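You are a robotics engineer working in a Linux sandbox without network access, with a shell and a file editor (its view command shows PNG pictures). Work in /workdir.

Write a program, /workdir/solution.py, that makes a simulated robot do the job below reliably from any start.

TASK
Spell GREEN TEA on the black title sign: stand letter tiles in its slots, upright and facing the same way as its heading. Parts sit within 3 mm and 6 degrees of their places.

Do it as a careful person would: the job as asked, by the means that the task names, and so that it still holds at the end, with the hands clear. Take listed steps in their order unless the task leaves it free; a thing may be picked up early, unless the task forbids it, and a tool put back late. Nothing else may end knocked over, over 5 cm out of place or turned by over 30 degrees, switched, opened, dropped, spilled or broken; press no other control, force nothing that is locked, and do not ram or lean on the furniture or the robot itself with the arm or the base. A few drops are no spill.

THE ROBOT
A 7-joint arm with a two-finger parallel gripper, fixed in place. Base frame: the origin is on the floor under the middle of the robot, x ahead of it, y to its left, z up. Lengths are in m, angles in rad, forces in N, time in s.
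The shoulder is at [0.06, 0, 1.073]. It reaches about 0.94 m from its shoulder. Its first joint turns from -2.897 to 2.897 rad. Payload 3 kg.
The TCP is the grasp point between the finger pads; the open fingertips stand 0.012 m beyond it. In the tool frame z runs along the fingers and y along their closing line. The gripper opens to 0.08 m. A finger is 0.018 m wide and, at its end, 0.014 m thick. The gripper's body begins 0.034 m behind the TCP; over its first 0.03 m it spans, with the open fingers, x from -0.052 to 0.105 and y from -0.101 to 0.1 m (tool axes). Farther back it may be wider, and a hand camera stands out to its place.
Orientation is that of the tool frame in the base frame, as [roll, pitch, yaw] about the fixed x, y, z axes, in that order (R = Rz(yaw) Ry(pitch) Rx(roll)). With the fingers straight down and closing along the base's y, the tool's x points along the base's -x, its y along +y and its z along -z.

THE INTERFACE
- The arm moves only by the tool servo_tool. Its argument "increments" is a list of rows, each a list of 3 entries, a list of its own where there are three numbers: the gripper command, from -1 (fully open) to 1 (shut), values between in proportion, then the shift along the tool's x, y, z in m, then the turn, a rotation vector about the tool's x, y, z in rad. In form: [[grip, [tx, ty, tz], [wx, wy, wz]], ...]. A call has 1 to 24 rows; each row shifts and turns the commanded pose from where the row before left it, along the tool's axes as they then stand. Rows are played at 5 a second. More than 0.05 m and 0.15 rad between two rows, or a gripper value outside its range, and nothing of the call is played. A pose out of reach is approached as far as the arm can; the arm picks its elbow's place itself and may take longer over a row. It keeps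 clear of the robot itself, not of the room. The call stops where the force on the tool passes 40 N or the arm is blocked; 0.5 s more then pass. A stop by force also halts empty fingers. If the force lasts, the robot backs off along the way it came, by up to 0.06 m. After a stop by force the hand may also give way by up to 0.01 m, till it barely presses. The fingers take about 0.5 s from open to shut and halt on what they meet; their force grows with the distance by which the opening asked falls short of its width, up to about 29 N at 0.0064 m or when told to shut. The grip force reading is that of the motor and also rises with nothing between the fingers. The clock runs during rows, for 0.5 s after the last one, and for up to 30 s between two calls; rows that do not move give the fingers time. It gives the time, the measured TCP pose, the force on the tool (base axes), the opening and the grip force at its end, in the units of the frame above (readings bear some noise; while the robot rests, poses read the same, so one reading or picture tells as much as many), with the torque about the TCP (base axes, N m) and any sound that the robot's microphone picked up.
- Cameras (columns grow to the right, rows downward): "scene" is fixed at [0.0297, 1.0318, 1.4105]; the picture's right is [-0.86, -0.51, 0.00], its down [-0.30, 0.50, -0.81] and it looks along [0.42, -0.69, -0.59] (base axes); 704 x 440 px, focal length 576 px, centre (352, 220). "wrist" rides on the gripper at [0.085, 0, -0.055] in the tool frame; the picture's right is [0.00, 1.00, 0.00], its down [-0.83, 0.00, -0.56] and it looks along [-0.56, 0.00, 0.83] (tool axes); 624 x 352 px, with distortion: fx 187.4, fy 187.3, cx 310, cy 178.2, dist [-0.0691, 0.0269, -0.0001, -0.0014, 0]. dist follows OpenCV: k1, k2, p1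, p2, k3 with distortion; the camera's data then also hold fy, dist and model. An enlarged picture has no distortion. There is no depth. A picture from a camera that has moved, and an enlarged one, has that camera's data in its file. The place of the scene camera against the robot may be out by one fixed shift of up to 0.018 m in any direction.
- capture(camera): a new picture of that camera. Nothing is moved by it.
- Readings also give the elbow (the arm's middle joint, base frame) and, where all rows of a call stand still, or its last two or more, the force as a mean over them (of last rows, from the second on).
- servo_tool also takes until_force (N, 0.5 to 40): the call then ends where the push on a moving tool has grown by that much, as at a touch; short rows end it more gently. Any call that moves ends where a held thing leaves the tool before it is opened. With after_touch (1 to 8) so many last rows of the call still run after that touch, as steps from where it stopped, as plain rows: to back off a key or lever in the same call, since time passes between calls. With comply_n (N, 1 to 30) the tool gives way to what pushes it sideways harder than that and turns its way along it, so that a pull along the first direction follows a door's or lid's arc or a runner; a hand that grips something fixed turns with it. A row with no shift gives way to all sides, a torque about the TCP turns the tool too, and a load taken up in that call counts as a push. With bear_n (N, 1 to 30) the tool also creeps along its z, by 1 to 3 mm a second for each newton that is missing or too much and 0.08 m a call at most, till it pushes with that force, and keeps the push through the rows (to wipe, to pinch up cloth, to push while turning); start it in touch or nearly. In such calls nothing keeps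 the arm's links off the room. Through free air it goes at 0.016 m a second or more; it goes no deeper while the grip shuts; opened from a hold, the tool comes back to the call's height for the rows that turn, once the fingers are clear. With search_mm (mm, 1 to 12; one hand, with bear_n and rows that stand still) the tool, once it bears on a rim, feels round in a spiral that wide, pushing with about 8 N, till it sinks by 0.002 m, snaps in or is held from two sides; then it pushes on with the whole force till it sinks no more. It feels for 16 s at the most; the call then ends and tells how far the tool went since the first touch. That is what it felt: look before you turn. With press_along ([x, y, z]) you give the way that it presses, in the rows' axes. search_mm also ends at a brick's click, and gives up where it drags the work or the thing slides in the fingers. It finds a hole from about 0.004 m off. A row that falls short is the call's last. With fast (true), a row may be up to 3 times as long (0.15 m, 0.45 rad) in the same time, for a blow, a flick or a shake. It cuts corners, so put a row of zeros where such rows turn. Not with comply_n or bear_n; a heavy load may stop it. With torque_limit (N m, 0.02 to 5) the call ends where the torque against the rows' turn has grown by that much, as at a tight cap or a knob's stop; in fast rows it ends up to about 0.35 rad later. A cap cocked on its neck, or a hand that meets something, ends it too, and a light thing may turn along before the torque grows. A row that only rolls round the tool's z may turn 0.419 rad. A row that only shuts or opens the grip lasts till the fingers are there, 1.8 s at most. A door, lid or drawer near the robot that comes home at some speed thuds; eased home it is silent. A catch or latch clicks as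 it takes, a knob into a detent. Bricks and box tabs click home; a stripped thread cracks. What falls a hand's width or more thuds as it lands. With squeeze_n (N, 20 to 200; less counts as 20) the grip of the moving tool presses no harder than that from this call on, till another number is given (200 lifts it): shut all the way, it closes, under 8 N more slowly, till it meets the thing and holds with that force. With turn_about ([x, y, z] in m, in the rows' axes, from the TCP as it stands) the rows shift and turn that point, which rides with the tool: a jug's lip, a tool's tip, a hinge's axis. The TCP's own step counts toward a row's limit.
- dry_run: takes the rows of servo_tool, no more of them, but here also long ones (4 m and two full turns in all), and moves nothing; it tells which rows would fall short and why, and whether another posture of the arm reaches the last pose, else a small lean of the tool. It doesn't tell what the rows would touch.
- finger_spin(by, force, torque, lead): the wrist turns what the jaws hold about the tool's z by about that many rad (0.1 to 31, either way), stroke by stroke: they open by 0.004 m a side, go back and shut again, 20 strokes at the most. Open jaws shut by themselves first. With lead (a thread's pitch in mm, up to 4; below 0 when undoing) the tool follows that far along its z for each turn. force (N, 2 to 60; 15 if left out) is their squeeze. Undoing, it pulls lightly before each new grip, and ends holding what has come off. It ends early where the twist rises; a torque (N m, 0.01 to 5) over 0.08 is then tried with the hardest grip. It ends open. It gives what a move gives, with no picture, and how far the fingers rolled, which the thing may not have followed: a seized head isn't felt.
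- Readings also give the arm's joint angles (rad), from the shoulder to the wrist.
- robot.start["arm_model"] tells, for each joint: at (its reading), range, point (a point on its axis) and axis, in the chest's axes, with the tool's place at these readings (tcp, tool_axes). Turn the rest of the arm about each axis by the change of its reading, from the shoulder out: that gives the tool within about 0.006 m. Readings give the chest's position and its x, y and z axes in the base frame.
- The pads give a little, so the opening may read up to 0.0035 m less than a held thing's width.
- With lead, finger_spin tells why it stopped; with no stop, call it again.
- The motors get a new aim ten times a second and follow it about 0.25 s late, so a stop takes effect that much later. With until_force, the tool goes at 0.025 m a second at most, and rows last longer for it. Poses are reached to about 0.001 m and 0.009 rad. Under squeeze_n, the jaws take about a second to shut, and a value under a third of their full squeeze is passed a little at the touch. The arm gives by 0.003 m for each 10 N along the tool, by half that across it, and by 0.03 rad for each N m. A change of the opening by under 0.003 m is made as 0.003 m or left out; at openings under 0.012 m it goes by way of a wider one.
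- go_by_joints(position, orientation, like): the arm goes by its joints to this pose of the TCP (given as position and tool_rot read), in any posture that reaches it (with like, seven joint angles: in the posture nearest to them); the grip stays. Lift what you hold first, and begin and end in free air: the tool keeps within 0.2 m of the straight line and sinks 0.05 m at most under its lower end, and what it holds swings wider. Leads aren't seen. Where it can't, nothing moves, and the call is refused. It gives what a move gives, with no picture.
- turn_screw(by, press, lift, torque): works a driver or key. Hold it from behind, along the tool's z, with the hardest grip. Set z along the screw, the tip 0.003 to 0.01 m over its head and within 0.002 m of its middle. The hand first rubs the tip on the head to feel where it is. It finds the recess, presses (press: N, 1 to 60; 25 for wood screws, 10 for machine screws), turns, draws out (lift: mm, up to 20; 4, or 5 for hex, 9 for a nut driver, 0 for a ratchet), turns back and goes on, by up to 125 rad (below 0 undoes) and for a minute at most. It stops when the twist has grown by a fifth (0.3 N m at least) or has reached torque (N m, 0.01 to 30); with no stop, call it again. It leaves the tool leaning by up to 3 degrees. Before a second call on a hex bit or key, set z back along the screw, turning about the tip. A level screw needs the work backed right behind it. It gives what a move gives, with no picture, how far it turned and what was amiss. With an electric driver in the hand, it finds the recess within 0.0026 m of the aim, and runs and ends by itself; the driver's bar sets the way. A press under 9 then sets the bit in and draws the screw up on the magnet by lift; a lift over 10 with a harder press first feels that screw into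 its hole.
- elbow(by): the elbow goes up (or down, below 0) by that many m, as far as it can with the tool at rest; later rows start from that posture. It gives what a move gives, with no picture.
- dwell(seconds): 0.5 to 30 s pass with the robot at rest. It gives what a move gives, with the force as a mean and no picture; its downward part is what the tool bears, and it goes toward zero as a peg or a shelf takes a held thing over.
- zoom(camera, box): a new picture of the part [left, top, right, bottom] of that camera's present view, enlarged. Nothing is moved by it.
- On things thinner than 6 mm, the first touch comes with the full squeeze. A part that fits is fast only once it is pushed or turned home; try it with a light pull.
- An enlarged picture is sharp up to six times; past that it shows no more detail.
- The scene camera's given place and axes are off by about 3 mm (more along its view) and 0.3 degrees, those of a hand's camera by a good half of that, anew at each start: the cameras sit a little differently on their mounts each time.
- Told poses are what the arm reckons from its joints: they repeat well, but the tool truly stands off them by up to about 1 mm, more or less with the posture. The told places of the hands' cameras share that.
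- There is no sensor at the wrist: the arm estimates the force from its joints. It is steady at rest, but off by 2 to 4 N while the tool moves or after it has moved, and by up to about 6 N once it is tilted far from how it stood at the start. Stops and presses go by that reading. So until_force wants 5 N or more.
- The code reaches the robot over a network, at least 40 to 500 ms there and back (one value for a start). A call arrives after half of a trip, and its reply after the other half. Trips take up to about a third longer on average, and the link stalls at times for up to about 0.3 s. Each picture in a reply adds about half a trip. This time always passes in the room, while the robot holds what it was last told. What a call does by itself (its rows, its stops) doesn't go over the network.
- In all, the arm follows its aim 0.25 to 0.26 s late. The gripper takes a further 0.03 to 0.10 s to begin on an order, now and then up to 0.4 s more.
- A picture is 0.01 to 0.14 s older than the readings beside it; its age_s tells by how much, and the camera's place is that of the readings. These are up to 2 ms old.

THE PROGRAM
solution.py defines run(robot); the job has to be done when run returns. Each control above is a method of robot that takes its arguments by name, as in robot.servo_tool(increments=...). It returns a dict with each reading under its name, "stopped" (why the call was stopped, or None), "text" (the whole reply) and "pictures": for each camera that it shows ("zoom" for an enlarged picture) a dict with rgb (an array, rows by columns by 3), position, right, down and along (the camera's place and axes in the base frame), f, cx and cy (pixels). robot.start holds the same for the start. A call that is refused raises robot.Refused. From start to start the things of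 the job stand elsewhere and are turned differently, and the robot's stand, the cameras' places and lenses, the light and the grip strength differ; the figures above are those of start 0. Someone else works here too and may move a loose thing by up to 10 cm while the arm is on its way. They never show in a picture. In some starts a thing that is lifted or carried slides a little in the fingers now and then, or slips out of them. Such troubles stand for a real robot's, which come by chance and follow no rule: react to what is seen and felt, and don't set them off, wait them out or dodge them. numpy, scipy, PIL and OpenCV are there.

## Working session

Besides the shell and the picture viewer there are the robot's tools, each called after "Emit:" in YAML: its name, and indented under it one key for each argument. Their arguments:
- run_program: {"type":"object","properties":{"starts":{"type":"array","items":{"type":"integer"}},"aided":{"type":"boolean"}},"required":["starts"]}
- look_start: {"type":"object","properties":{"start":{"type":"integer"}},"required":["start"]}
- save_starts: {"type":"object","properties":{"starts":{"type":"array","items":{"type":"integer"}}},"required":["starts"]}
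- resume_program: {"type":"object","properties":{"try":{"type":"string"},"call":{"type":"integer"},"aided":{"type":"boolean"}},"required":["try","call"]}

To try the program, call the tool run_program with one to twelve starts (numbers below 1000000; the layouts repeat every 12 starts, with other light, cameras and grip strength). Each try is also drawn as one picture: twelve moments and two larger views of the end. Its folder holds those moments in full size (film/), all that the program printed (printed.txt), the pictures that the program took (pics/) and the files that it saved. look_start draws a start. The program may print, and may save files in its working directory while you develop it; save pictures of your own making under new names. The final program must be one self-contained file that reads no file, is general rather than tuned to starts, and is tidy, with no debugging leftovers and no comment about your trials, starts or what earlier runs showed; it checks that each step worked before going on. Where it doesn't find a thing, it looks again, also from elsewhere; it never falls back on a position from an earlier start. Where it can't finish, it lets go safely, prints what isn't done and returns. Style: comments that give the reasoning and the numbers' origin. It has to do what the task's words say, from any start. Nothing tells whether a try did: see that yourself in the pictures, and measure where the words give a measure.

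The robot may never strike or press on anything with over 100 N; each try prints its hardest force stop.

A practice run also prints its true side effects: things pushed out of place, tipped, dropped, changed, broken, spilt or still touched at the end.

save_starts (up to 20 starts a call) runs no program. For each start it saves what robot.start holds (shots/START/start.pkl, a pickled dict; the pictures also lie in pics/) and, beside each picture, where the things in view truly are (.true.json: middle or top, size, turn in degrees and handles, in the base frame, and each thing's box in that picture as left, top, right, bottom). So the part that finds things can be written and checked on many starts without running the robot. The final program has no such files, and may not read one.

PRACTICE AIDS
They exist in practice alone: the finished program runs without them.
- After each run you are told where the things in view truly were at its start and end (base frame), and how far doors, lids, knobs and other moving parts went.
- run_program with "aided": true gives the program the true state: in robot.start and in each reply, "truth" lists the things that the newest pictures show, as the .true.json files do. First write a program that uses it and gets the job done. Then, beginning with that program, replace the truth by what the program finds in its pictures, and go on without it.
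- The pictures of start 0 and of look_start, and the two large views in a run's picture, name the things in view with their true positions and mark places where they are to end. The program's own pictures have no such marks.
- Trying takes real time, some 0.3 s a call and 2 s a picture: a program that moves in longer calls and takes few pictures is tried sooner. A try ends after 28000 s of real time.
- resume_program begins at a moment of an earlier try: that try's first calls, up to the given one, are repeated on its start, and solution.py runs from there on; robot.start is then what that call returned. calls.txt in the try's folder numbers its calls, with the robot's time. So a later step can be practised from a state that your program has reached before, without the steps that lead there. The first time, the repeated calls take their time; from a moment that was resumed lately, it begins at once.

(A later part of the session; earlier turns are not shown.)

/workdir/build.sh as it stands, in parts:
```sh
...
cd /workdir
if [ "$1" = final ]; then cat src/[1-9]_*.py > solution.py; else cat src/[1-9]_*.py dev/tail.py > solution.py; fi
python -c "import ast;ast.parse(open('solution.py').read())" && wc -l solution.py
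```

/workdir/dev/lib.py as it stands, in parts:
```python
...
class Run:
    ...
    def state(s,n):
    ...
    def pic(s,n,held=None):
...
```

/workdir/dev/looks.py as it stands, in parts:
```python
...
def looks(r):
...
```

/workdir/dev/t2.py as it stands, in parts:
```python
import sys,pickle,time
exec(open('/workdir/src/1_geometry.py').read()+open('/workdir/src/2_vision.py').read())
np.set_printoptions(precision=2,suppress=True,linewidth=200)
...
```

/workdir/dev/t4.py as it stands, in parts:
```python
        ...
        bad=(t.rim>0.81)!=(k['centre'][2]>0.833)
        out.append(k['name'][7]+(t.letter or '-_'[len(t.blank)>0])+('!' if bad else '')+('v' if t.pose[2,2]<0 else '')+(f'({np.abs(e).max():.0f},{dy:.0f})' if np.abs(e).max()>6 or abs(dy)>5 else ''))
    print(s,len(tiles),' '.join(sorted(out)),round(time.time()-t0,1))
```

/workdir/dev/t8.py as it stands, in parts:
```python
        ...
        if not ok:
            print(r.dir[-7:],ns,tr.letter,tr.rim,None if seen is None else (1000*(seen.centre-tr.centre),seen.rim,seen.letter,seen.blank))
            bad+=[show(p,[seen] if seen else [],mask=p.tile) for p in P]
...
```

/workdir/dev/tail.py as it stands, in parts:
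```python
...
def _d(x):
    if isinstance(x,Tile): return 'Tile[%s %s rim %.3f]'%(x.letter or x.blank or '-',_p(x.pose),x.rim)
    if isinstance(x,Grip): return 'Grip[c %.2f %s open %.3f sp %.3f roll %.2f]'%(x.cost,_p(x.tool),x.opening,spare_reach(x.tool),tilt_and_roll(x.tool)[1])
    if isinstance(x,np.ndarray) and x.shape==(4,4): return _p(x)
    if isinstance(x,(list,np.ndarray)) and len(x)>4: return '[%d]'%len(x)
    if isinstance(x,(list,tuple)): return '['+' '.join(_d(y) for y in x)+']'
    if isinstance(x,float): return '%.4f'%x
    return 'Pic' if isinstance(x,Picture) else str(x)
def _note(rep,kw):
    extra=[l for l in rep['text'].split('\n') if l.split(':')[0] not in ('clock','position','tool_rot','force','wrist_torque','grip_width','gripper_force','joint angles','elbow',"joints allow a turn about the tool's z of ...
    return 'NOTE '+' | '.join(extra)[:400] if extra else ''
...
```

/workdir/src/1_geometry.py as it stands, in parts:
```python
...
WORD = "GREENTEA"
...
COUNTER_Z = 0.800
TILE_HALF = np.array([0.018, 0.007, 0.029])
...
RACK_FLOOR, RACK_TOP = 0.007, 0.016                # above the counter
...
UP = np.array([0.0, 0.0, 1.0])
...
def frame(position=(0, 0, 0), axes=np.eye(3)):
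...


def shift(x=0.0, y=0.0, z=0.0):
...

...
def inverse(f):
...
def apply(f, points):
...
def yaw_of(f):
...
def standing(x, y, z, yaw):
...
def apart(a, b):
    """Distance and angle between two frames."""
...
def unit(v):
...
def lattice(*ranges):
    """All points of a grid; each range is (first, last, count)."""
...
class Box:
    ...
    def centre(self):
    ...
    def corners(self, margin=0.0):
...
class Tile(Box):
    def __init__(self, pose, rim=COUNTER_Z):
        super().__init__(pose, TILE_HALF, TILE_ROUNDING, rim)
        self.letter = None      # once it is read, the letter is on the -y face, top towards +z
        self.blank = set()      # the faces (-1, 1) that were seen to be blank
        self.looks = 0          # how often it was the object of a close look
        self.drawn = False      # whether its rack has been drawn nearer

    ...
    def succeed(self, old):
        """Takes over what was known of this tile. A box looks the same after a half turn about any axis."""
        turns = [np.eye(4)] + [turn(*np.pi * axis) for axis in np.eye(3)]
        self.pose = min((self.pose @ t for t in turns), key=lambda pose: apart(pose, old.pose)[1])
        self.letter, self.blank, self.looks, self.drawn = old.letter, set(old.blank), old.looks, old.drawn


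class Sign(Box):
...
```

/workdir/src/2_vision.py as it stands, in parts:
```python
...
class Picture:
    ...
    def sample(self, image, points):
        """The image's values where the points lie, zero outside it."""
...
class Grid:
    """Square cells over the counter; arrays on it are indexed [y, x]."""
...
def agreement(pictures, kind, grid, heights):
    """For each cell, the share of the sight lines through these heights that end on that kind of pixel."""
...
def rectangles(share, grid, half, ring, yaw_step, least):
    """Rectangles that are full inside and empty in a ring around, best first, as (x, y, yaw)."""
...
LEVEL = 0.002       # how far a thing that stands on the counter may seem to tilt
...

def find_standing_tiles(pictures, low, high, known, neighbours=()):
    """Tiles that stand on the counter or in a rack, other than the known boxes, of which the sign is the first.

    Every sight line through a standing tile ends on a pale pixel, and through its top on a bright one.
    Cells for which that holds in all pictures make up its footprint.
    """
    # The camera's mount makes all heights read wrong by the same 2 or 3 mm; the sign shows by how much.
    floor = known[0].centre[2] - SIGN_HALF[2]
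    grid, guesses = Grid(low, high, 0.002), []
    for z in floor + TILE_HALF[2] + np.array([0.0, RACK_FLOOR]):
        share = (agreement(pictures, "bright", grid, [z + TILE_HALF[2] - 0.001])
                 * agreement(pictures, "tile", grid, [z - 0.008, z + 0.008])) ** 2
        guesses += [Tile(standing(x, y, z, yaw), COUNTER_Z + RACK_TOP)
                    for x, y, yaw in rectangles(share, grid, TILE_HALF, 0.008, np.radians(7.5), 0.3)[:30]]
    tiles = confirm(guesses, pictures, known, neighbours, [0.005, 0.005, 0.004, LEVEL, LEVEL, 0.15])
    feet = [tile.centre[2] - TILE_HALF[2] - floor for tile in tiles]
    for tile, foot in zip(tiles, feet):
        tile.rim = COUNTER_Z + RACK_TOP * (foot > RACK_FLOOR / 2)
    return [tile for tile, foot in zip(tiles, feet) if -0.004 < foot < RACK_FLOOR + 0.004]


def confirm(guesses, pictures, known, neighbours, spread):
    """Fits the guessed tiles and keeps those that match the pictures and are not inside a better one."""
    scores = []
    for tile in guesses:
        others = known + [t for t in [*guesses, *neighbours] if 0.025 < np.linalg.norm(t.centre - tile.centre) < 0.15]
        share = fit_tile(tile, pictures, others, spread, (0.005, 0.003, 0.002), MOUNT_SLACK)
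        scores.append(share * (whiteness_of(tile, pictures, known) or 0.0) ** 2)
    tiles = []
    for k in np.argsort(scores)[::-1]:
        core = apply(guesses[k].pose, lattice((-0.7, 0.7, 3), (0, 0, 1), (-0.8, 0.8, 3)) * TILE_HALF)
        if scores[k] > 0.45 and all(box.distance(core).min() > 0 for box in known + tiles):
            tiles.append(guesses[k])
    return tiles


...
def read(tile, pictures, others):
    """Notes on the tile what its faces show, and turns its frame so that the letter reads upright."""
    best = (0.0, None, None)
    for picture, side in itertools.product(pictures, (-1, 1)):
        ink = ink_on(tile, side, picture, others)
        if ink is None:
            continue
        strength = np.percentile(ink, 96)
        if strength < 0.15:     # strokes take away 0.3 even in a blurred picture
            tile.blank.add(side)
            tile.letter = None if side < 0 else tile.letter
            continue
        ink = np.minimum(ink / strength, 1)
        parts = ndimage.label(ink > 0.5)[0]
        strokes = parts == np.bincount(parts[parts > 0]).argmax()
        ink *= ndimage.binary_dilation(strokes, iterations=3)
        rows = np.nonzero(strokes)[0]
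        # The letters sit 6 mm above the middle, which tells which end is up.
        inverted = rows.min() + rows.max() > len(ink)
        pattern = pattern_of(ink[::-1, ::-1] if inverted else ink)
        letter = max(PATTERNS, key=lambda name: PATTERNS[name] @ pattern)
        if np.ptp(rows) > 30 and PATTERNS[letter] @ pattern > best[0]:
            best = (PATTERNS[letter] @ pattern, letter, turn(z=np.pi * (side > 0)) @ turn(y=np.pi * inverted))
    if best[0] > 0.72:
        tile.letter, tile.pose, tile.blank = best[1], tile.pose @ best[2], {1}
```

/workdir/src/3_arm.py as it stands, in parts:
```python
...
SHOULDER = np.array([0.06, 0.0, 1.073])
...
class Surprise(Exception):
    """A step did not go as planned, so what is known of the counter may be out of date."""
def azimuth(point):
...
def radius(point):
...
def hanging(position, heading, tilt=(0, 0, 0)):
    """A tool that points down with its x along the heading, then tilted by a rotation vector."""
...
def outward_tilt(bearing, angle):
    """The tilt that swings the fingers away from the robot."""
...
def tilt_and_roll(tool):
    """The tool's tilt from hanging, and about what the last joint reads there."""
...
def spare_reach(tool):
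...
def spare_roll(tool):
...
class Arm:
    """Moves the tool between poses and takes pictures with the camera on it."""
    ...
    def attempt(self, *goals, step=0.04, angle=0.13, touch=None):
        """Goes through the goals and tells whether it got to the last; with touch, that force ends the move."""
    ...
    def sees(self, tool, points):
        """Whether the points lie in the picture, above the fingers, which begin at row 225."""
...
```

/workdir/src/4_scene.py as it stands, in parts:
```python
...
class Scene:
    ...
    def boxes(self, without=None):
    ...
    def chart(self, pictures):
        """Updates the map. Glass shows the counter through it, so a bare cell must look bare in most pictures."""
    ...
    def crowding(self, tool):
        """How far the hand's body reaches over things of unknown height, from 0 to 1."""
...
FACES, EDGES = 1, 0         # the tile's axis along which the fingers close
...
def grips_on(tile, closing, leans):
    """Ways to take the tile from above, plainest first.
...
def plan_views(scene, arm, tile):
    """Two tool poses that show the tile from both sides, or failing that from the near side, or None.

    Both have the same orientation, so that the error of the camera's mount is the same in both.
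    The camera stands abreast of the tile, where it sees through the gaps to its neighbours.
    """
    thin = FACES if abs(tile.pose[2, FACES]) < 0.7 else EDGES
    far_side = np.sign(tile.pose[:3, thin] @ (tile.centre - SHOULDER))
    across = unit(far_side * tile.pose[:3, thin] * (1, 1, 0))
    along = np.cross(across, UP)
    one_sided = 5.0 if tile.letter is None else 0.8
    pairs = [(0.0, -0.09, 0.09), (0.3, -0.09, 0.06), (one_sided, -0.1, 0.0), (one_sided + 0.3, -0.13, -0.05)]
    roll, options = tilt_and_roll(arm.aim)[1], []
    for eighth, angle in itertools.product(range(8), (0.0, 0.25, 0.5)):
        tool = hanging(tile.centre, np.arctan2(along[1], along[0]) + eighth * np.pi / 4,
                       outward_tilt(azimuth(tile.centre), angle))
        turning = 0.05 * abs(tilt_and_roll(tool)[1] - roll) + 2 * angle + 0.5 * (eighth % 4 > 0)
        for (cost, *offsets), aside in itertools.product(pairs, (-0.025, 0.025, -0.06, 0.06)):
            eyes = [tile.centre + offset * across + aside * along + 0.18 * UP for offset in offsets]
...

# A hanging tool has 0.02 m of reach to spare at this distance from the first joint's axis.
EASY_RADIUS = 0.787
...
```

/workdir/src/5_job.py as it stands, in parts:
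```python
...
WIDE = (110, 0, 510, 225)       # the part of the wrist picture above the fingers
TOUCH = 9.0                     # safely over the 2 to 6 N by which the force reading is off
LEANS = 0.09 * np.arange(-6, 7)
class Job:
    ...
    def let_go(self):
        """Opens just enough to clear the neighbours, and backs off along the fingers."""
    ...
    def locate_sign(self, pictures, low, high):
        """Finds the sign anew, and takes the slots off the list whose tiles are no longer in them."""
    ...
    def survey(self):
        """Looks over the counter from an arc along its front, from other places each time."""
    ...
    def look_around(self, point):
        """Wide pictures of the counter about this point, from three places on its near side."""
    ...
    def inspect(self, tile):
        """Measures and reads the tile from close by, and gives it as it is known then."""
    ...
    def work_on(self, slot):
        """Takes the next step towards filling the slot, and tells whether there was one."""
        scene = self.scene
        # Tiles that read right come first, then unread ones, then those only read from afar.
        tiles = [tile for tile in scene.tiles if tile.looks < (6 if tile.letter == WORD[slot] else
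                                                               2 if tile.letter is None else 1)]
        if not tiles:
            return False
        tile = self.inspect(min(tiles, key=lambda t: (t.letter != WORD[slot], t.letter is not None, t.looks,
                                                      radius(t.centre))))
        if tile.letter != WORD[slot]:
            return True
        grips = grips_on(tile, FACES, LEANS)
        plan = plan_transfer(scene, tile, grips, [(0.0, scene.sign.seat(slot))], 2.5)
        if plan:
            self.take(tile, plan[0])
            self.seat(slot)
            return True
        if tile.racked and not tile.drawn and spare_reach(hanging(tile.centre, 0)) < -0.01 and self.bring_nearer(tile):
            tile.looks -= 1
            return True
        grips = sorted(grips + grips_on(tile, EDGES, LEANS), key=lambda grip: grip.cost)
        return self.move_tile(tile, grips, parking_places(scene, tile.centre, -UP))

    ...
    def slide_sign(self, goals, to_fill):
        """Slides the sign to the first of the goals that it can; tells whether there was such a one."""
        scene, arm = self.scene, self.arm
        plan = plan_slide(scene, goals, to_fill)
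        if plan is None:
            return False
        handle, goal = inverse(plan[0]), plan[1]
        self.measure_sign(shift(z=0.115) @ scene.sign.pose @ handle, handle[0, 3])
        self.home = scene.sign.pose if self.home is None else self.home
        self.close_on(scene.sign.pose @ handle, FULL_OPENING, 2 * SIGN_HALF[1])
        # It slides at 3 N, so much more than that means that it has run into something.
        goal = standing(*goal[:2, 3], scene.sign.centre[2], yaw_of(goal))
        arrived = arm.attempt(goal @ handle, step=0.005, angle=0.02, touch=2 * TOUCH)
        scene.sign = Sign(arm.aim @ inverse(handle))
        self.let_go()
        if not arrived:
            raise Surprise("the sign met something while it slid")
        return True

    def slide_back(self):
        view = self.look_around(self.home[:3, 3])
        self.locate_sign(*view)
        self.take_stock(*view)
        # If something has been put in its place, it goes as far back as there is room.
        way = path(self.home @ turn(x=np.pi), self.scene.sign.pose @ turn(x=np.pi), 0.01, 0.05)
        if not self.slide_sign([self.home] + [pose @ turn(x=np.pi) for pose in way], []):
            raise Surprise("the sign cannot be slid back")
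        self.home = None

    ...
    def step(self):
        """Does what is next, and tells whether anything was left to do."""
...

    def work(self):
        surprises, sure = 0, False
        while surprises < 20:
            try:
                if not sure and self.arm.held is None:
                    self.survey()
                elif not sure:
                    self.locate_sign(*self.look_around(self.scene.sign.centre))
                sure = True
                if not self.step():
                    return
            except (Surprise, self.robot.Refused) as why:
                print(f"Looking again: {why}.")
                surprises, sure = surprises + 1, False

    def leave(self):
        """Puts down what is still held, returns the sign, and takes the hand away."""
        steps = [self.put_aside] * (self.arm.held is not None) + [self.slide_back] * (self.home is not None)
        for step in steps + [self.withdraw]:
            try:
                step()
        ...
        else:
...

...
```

```bash
cd /workdir && python - <<'E'
s=open('src/2_vision.py').read()
a=s.index('def find_standing_tiles'); b=s.index('def confirm(')
s=s[:a]+'''def stands_on_counter(tile, pictures):
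    """Whether the counter shows right before a face of the tile; a rack reaches out 0.02 m there."""
    for picture, side in itertools.product(pictures, (-1, 1)):
        before = apply(tile.pose, lattice((-0.012, 0.012, 5), (0.012 * side, 0.012 * side, 1), (0, 0, 1)))
        before[:, 2] = COUNTER_Z
        if picture.sample(picture.counter & picture.open, before).mean() > 0.75:
            return True
    return False


def find_standing_tiles(pictures, low, high, known, neighbours=()):
    """Tiles that stand on the counter or in a rack, other than the known boxes.

    Every sight line through a standing tile ends on a pale pixel, and through its top on a bright one.
    Cells for which that holds in all pictures make up its footprint.
    """
    grid, guesses = Grid(low, high, 0.002), []
    for z in COUNTER_Z + TILE_HALF[2] + np.array([0.0, RACK_FLOOR]):
        share = (agreement(pictures, "bright", grid, [z + TILE_HALF[2] - 0.001])
                 * agreement(pictures, "tile", grid, [z - 0.008, z + 0.008])) ** 2
        guesses += [Tile(standing(x, y, z, yaw), COUNTER_Z + RACK_TOP)
                    for x, y, yaw in rectangles(share, grid, TILE_HALF, 0.008, np.radians(7.5), 0.3)[:30]]
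    tiles = []
    for tile in confirm(guesses, pictures, known, neighbours, [0.005, 0.005, 0.004, LEVEL, LEVEL, 0.15]):
        # The camera's mount makes heights read wrong by up to 3 mm.
        foot = tile.centre[2] - TILE_HALF[2] - COUNTER_Z
        if foot < 0.0025 or stands_on_counter(tile, pictures):
            tile.rim = COUNTER_Z
        if -0.005 < foot < RACK_FLOOR + 0.005:
            tiles.append(tile)
    return tiles


'''+s[b:]
open('src/2_vision.py','w').write(s)
E
python dev/t8.py; python dev/t4.py | cut -c1-100; cat > dev/a.py <<'E'
exec(open('/workdir/dev/looks.py').read())
r=Run('009_start0'); arm=Arm(r)
P=[r.pic(n) for n,c in r.calls.items() if c[0]=='zoom' and n<20 and c[1]['box']==list(WIDE)]
sc,_=r.state(40); sc.chart(P)
tile=min(sc.tiles,key=lambda t:np.linalg.norm(t.centre[:2]-(.8155,.278)))
across=unit(np.sign(tile.pose[:3,1]@(tile.centre-SHOULDER))*tile.pose[:3,1]); along=np.cross(across,UP)
print(across,azimuth(tile.centre),radius(tile.centre))
for e in range(8):
  for ang in (0,.25,.5):
    tool=hanging(tile.centre,np.arctan2(along[1],along[0])+e*np.pi/4,outward_tilt(azimuth(tile.centre),ang)); out=[]
    for off in (-.09,0,.06,.09):
        best=''
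        for aside in (-.025,.025,-.06,.06):
            eye=tile.centre+off*across+aside*along+.18*UP; T=frame(eye-tool[:3,:3]@arm.mount[:3,3],tool[:3,:3])
            best+='r' if spare_reach(T)<.008 else 'o' if spare_roll(T)<.2 else 's' if not arm.sees(T,tile.corners(.008)) else 'Y'
        out.append(best)
    print(e,ang,out,round(sc.crowding(T),2))
E
python dev/a.py
```

```text
start24 [34, 36] G 0.8 (array([0.61, 0.81, 0.14]), 0.8, None, set())
88 88 rms [1.61 1.1  1.02 1.25] max [3.17 2.13 2.37 4.4 ] share [0.98 0.99 0.99 0.99 0.99 1.   1.   1.  ] white [0.9  0.96 0.96 0.97 0.98 1.   1.   1.  ]
0 12 a_ eE eE eE g_ kK lL mM nN rR sS tT 2.9
1 12 aA eE eE eE! gG! kK lL mM nN rR sS tT 2.7
2 12 aA eE eE eE gG kK lL mM nN rR sS tT 2.7
3 12 aA eE eE eE gG kK lL mM nN rR sS t_ 2.7
4 12 aA eE eE eE g-(4,22) kK lL mM nN rR sS tT 2.7
5 12 aA eE eE e_ gG kK l- m- nN rR sS t- 2.8
6 12 aA eE eE eE gG kK lL mM nN rR sS t_ 2.7
7 12 a_(9,-0) eE eE e_! g-! kK(2,7) lL(4,-12) mM nN rR sS tT 2.6
8 12 aA eE eE eE gG(6,-1) kK lL(6,-0) mM nN!(6,-0) rR sS tT 2.9
9 12 aA eE eE eF gG kK lL mM nN rR sS tT 3.0
10 12 aA eE eE eE g-(6,26) kK lL mM nN rR sS tT 2.7
11 13 aA eE eF e_ gG kK l- m- nN rR s- s-!(248,-68) tT 2.9
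[0.81 0.58 0.  ] 0.35536971717931176 0.8067322708543327
0 0 ['sYsY', 'sYsr', 'rrrr', 'rrrr'] 0.17
0 0.25 ['sYsY', 'sYsY', 'rrrr', 'rrrr'] 0.16
0 0.5 ['sYsY', 'sYsY', 'ssss', 'rrrr'] 0.16
1 0 ['ssss', 'sYsY', 'Yrsr', 'rrrr'] 0.13
1 0.25 ['sssY', 'YYsY', 'YYYs', 'YsYr'] 0.13
1 0.5 ['sYsY', 'YYYs', 'ssYs', 'ssss'] 0.13
2 0 ['soso', 'YoYo', 'YoYr', 'rrrr'] 0.13
2 0.25 ['soso', 'YoYo', 'YoYo', 'sssr'] 0.13
2 0.5 ['YoYo', 'YoYo', 'soso', 'ssso'] 0.12
3 0 ['ooos', 'oooo', 'rrrr', 'rrrr'] 0.22
3 0.25 ['ooos', 'oooo', 'oror', 'rrrr'] 0.21
3 0.5 ['ooos', 'oooo', 'oooo', 'oror'] 0.2
4 0 ['YsYs', 'rrrr', 'rrrr', 'rrrr'] 0.28
4 0.25 ['YsYs', 'YrYr', 'rrrr', 'rrrr'] 0.27
4 0.5 ['YsYs', 'YsYs', 'rrrr', 'rrrr'] 0.24
5 0 ['YrYr', 'rrrr', 'rrrr', 'rrrr'] 0.25
5 0.25 ['YYYs', 'rrrr', 'rrrr', 'rrrr'] 0.25
5 0.5 ['ssYs', 'rrsr', 'rrrr', 'rrrr'] 0.25
6 0 ['rrYr', 'rrrr', 'rrrr', 'rrrr'] 0.27
6 0.25 ['YYYY', 'rrrr', 'rrrr', 'rrrr'] 0.27
6 0.5 ['YYYY', 'rrrr', 'rrrr', 'rrrr'] 0.28
7 0 ['YYYY', 'rrrr', 'rrrr', 'rrrr'] 0.21
7 0.25 ['YYYY', 'rrrr', 'rrrr', 'rrrr'] 0.21
7 0.5 ['YYsY', 'ssss', 'rrrr', 'rrrr'] 0.22
```

```bash
cd /workdir && python - <<'E'
s=open('src/4_scene.py').read()
a=s.index("    one_sided = 5.0"); b=s.index("# A hanging tool has 0.02 m")
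s=s[:a]+'''    one_sided = 5.0 if tile.letter is None else 0.0
    roll, best, least = tilt_and_roll(arm.aim)[1], None, np.inf
    for angle, eighth in itertools.product((0.0, 0.25, 0.5), range(8)):
        tool = hanging(tile.centre, np.arctan2(along[1], along[0]) + eighth * np.pi / 4,
                       outward_tilt(azimuth(tile.centre), angle))
        turning = 0.05 * abs(tilt_and_roll(tool)[1] - roll) + 2 * angle + 0.5 * (eighth % 4 > 0)
        if turning >= least:
            continue
        places = []
        for offset, aside in itertools.product((-0.13, -0.09, -0.05, 0.0, 0.06, 0.09), (-0.025, 0.025, -0.06, 0.06)):
            eye = tile.centre + offset * across + aside * along + 0.18 * UP
            pose = frame(eye - tool[:3, :3] @ arm.mount[:3, 3], tool[:3, :3])
            if spare_reach(pose) > 0.008 and spare_roll(pose) > 0.2 and arm.sees(pose, tile.corners(0.008)):
                places.append((offset, 8 * (abs(aside) - 0.025) + 3 * scene.crowding(pose), pose))
        for (near, near_cost, first), (far, far_cost, second) in itertools.combinations(places, 2):
            cost = turning + near_cost + far_cost + 10 * (abs(near + 0.09) + 0.09 - far) + one_sided * (far <= 0)
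            if far - near > 0.055 and cost < least:
                best, least = [first, second], cost
    return best and sorted(best, key=lambda tool: apart(tool, arm.aim)[0])


'''+s[b:]
open('src/4_scene.py','w').write(s)

s=open('src/1_geometry.py').read()
s=s.replace('''        self.blank = set()      # the faces (-1, 1) that were seen to be blank
''','''        self.match = 0.0        # how well the letter matched its pattern
''')
s=s.replace("self.letter, self.blank, self.looks, self.drawn = old.letter, set(old.blank), old.looks, old.drawn","self.letter, self.match, self.looks, self.drawn = old.letter, old.match, old.looks, old.drawn")
open('src/1_geometry.py','w').write(s)
s=open('src/2_vision.py').read()
s=s.replace('''            tile.blank.add(side)
            tile.letter = None if side < 0 else tile.letter
''','''            if side < 0:
                tile.letter, tile.match = None, 0.0
''')
s=s.replace("tile.letter, tile.pose, tile.blank = best[1], tile.pose @ best[2], {1}","tile.match, tile.letter, tile.pose = best[0], best[1], tile.pose @ best[2]")
open('src/2_vision.py','w').write(s)

s=open('src/5_job.py').read()
s=s.replace('''        # Tiles that read right come first, then unread ones, then those only read from afar.
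''','''        # Tiles that read right come first, then unread ones, then those only read from afar.
''')
s=s.replace('''        tile = self.inspect(min(tiles, key=lambda t: (t.letter != WORD[slot], t.letter is not None, t.looks,
                                                      radius(t.centre))))
        if tile.letter != WORD[slot]:
            return True
        grips = grips_on(tile, FACES, LEANS)
''','''        right = [tile for tile in tiles if tile.letter == WORD[slot]]
        tile = self.inspect(min(right, key=lambda t: (t.looks, radius(t.centre))) if right else
                            min(tiles, key=lambda t: (t.looks, t.match)))
        if tile.letter != WORD[slot]:
            return True
        grips = grips_on(tile, FACES, LEANS)
''')
a=s.index("        # It slides at 3 N"); b=s.index("    def slide_back")
s=s[:a]+'''        # Dragged in a stiff grip the sign can bind on the counter, so it is eased just clear of it.
        goal, eased = standing(*goal[:2, 3], scene.sign.centre[2], yaw_of(goal)), shift(z=0.005)
        arm.attempt(eased @ arm.aim, step=0.002)
        arrived = arm.attempt(eased @ goal @ handle, step=0.005, angle=0.02, touch=2 * TOUCH)
        arm.attempt(inverse(eased) @ arm.aim, step=0.002, touch=TOUCH + 3)
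        reached = arm.aim @ inverse(handle)
        scene.sign = Sign(standing(*reached[:2, 3], goal[2, 3], yaw_of(reached)))
        self.let_go()
        if not arrived:
            raise Surprise("the sign met something while it slid")
        return True

'''+s[b:]
a=s.index("    def work(self)"); b=s.index("    def leave")
s=s[:a]+'''    def work(self):
        """Steps on till all is done, or till there were too many surprises with the same slots left to fill."""
        surprises, sure = collections.Counter(), False
        while max(surprises.values(), default=0) < 7:
            try:
                if not sure and self.arm.held is None:
                    self.survey()
                elif not sure:
                    self.locate_sign(*self.look_around(self.scene.sign.centre))
                sure = True
                if not self.step():
                    return
            except (Surprise, self.robot.Refused) as why:
                print(f"Looking again: {why}.")
                surprises[len(self.scene.filled)] += 1
                sure = False

'''+s[b:]
open('src/5_job.py','w').write(s)
s=open('dev/tail.py').read()
s=s.replace("x.letter or x.blank or '-'","'%s %.2f'%(x.letter,x.match)").replace("not l.startswith('stopped')","not l.startswith('stop')")
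open('dev/tail.py','w').write(s)
E
sed -i "s/(t.letter or '-_'\[len(t.blank)>0\])/(t.letter or '-')/; s/,seen.blank//" dev/t4.py dev/t8.py dev/t9.py; grep -n blank src/*.py; ./build.sh; cat >> dev/a.py <<'E'
t0=time.time()
for t in sc.tiles: 
    V=plan_views(sc,arm,t); print(t.letter,[np.round(apply(inverse(t.pose),(v@arm.mount)[:3,3]),3) for v in V],round(np.linalg.norm(tilt_and_roll(V[0])[0]),2))
print(time.time()-t0)
E
python dev/a.py | tail -13
```

```text
1545 solution.py
L [array([ 0.03, -0.09,  0.18]), array([0.03, 0.09, 0.18])] 0.25
R [array([ 0.03, -0.09,  0.18]), array([0.03, 0.06, 0.18])] 0.25
E [array([ 0.03, -0.09,  0.18]), array([ 0.03, -0.  ,  0.18])] 0.0
A [array([0.03, 0.09, 0.18]), array([ 0.03, -0.09,  0.18])] 0.0
T [array([ 0.03, -0.09,  0.18]), array([0.03, 0.06, 0.18])] 0.0
M [array([ 0.03, -0.09,  0.18]), array([0.03, 0.09, 0.18])] 0.0
N [array([-0.03, -0.09,  0.18]), array([-0.03,  0.06,  0.18])] 0.0
None [array([-0.06,  0.09,  0.18]), array([ 0.03, -0.09,  0.18])] 0.25
E [array([ 0.03, -0.09,  0.18]), array([0.03, 0.09, 0.18])] 0.0
L [array([-0.03, -0.09,  0.18]), array([-0.03,  0.06,  0.18])] 0.25
S [array([ 0.03, -0.09,  0.18]), array([ 0.06, -0.  ,  0.18])] 0.0
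K [array([-0.03, -0.09,  0.18]), array([-0.06,  0.09,  0.18])] 0.0
0.4601321220397949
```

Emit:
run_program:
  starts: [0,1,2,3]
  aided: true

```text
start 0: the program ran to its end; ended at 420 s after 268 calls; force stops 0; side effects: none; picture: runs/010_start0/film.png
truly, at the start (base frame, m): title sign middle [0.586, 0.529, 0.818], turned -79.0 degrees; letter g tile middle [0.816, 0.279, 0.829], turned 126.0 degrees; letter r tile middle [0.353, 0.69, 0.836], turned -51.0 degrees; letter e tile middle [0.294, 0.642, 0.836], turned -51.0 degrees; letter e tile middle [0.383, 0.653, 0.836], turned -51.0 degrees; letter n tile middle [0.74, 0.194, 0.836], turned -48.0 degrees; letter t tile middle [0.264, 0.678, 0.836], turned -51.0 degrees; letter e tile middle [0.734, 0.315, 0.836], turned -48.0 degrees; letter a tile middle [0.72, 0.152, 0.829], turned 124.0 degrees; letter m tile middle [0.324, 0.605, 0.836], turned -51.0 degrees; oak letter rack middle [0.324, 0.666, 0.808], turned -51.0 degrees; letter s tile middle [0.323, 0.726, 0.836], turned -51.0 degrees
truly, at the end (base frame, m): title sign middle [0.584, 0.526, 0.818], turned -80.0 degrees; letter g tile middle [0.556, 0.681, 0.851], turned -80.0 degrees; letter r tile middle [0.564, 0.64, 0.851], turned -79.0 degrees; letter e tile middle [0.571, 0.598, 0.851], turned -80.0 degrees; letter e tile middle [0.579, 0.557, 0.851], turned -80.0 degrees; letter n tile middle [0.586, 0.515, 0.851], turned -79.0 degrees; letter t tile middle [0.598, 0.454, 0.851], turned -79.0 degrees; letter e tile middle [0.605, 0.413, 0.851], turned -78.0 degrees; letter a tile middle [0.613, 0.372, 0.851], turned -79.0 degrees; letter m tile middle [0.324, 0.605, 0.836], turned -51.0 degrees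; oak letter rack middle [0.323, 0.665, 0.808], turned -51.0 degrees
GREEN TEA stands on the sign.
clock 420 cpu 14 calls 352

start 1: the program ran to its end; ended at 481 s after 268 calls; force stops 0; side effects: none; picture: runs/010_start1/film.png
truly, at the start (base frame, m): title sign middle [0.576, 0.485, 0.818], turned 98.0 degrees; letter g tile middle [0.771, 0.242, 0.829], turned -19.0 degrees; letter r tile middle [0.288, 0.697, 0.836], turned -42.0 degrees; letter e tile middle [0.237, 0.641, 0.836], turned -42.0 degrees; letter e tile middle [0.323, 0.665, 0.836], turned -42.0 degrees; letter n tile middle [0.716, 0.142, 0.836], turned -32.0 degrees; letter t tile middle [0.202, 0.672, 0.836], turned -42.0 degrees; letter e tile middle [0.713, 0.277, 0.829], turned -32.0 degrees; letter a tile middle [0.637, 0.192, 0.836], turned -32.0 degrees; letter m tile middle [0.272, 0.609, 0.836], turned -42.0 degrees; oak letter rack middle [0.263, 0.669, 0.808], turned -42.0 degrees
truly, at the end (base frame, m): title sign middle [0.576, 0.485, 0.818], turned 98.0 degrees; letter g tile middle [0.599, 0.329, 0.851], turned 98.0 degrees; letter r tile middle [0.593, 0.371, 0.851], turned 99.0 degrees; letter e tile middle [0.58, 0.454, 0.851], turned 98.0 degrees; letter e tile middle [0.559, 0.599, 0.851], turned 98.0 degrees; letter n tile middle [0.574, 0.496, 0.851], turned 99.0 degrees; letter t tile middle [0.565, 0.557, 0.851], turned 98.0 degrees; letter e tile middle [0.586, 0.413, 0.851], turned 99.0 degrees; letter a tile middle [0.553, 0.641, 0.851], turned 99.0 degrees; letter m tile middle [0.272, 0.609, 0.836], turned -42.0 degrees; oak letter rack middle [0.262, 0.668, 0.808], turned -42.0 degrees
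GREEN TEA stands on the sign.
clock 481 cpu 12 calls 350

start 2: the program ran to its end; ended at 523 s after 312 calls; force stops 0; side effects: none; picture: runs/010_start2/film.png
truly, at the start (base frame, m): title sign middle [0.712, 0.446, 0.818], turned -122.0 degrees; letter g tile middle [0.863, 0.282, 0.836], turned -43.0 degrees; letter r tile middle [0.392, 0.714, 0.836], turned -66.0 degrees; letter e tile middle [0.323, 0.683, 0.836], turned -66.0 degrees; letter e tile middle [0.411, 0.672, 0.836], turned -66.0 degrees; letter n tile middle [0.812, 0.227, 0.836], turned -43.0 degrees; letter t tile middle [0.303, 0.726, 0.836], turned -66.0 degrees; letter e tile middle [0.795, 0.346, 0.836], turned -43.0 degrees; letter a tile middle [0.743, 0.291, 0.836], turned -43.0 degrees
truly, at the end (base frame, m): title sign middle [0.703, 0.448, 0.818], turned -116.0 degrees; letter g tile middle [0.773, 0.589, 0.851], turned -116.0 degrees; letter r tile middle [0.754, 0.552, 0.851], turned -116.0 degrees; letter e tile middle [0.736, 0.514, 0.851], turned -116.0 degrees; letter e tile middle [0.717, 0.477, 0.851], turned -116.0 degrees; letter n tile middle [0.698, 0.438, 0.851], turned -117.0 degrees; letter t tile middle [0.67, 0.383, 0.851], turned -116.0 degrees; letter e tile middle [0.652, 0.345, 0.851], turned -116.0 degrees; letter a tile middle [0.633, 0.308, 0.851], turned -116.0 degrees; letter m tile middle [0.342, 0.64, 0.836], turned -66.0 degrees
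Looking again: the sign is not where it was.
Looking again: a tile is not where it was.
GREEN TEA stands on the sign.
clock 523 cpu 21 calls 407

start 3: the program ran to its end; ended at 433 s after 259 calls; force stops 0; side effects: none; picture: runs/010_start3/film.png
truly, at the start (base frame, m): title sign middle [0.554, 0.555, 0.818], turned 77.0 degrees; letter g tile middle [0.787, 0.29, 0.836], turned -36.0 degrees; letter r tile middle [0.363, 0.701, 0.836], turned -54.0 degrees; letter e tile middle [0.302, 0.656, 0.836], turned -54.0 degrees; letter e tile middle [0.391, 0.663, 0.836], turned -54.0 degrees; letter n tile middle [0.785, 0.093, 0.829], turned -13.0 degrees; letter t tile middle [0.205, 0.672, 0.829], turned 129.0 degrees; letter e tile middle [0.711, 0.346, 0.836], turned -36.0 degrees; letter a tile middle [0.666, 0.284, 0.836], turned -36.0 degrees; letter m tile middle [0.33, 0.618, 0.836], turned -54.0 degrees; oak letter rack middle [0.333, 0.678, 0.808], turned -54.0 degrees; letter s tile middle [0.336, 0.739, 0.836], turned -54.0 degrees
truly, at the end (base frame, m): title sign middle [0.552, 0.554, 0.818], turned 77.0 degrees; letter g tile middle [0.518, 0.401, 0.851], turned 78.0 degrees; letter r tile middle [0.527, 0.442, 0.851], turned 77.0 degrees; letter e tile middle [0.578, 0.666, 0.851], turned 77.0 degrees; letter e tile middle [0.536, 0.483, 0.851], turned 77.0 degrees; letter n tile middle [0.555, 0.565, 0.851], turned 77.0 degrees; letter t tile middle [0.568, 0.625, 0.851], turned 77.0 degrees; letter e tile middle [0.545, 0.524, 0.851], turned 77.0 degrees; letter a tile middle [0.587, 0.707, 0.851], turned 77.0 degrees; letter m tile middle [0.329, 0.617, 0.836], turned -54.0 degrees; oak letter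 rack middle [0.331, 0.677, 0.808], turned -54.0 degrees
GREEN TEA stands on the sign.
clock 433 cpu 12 calls 337
```

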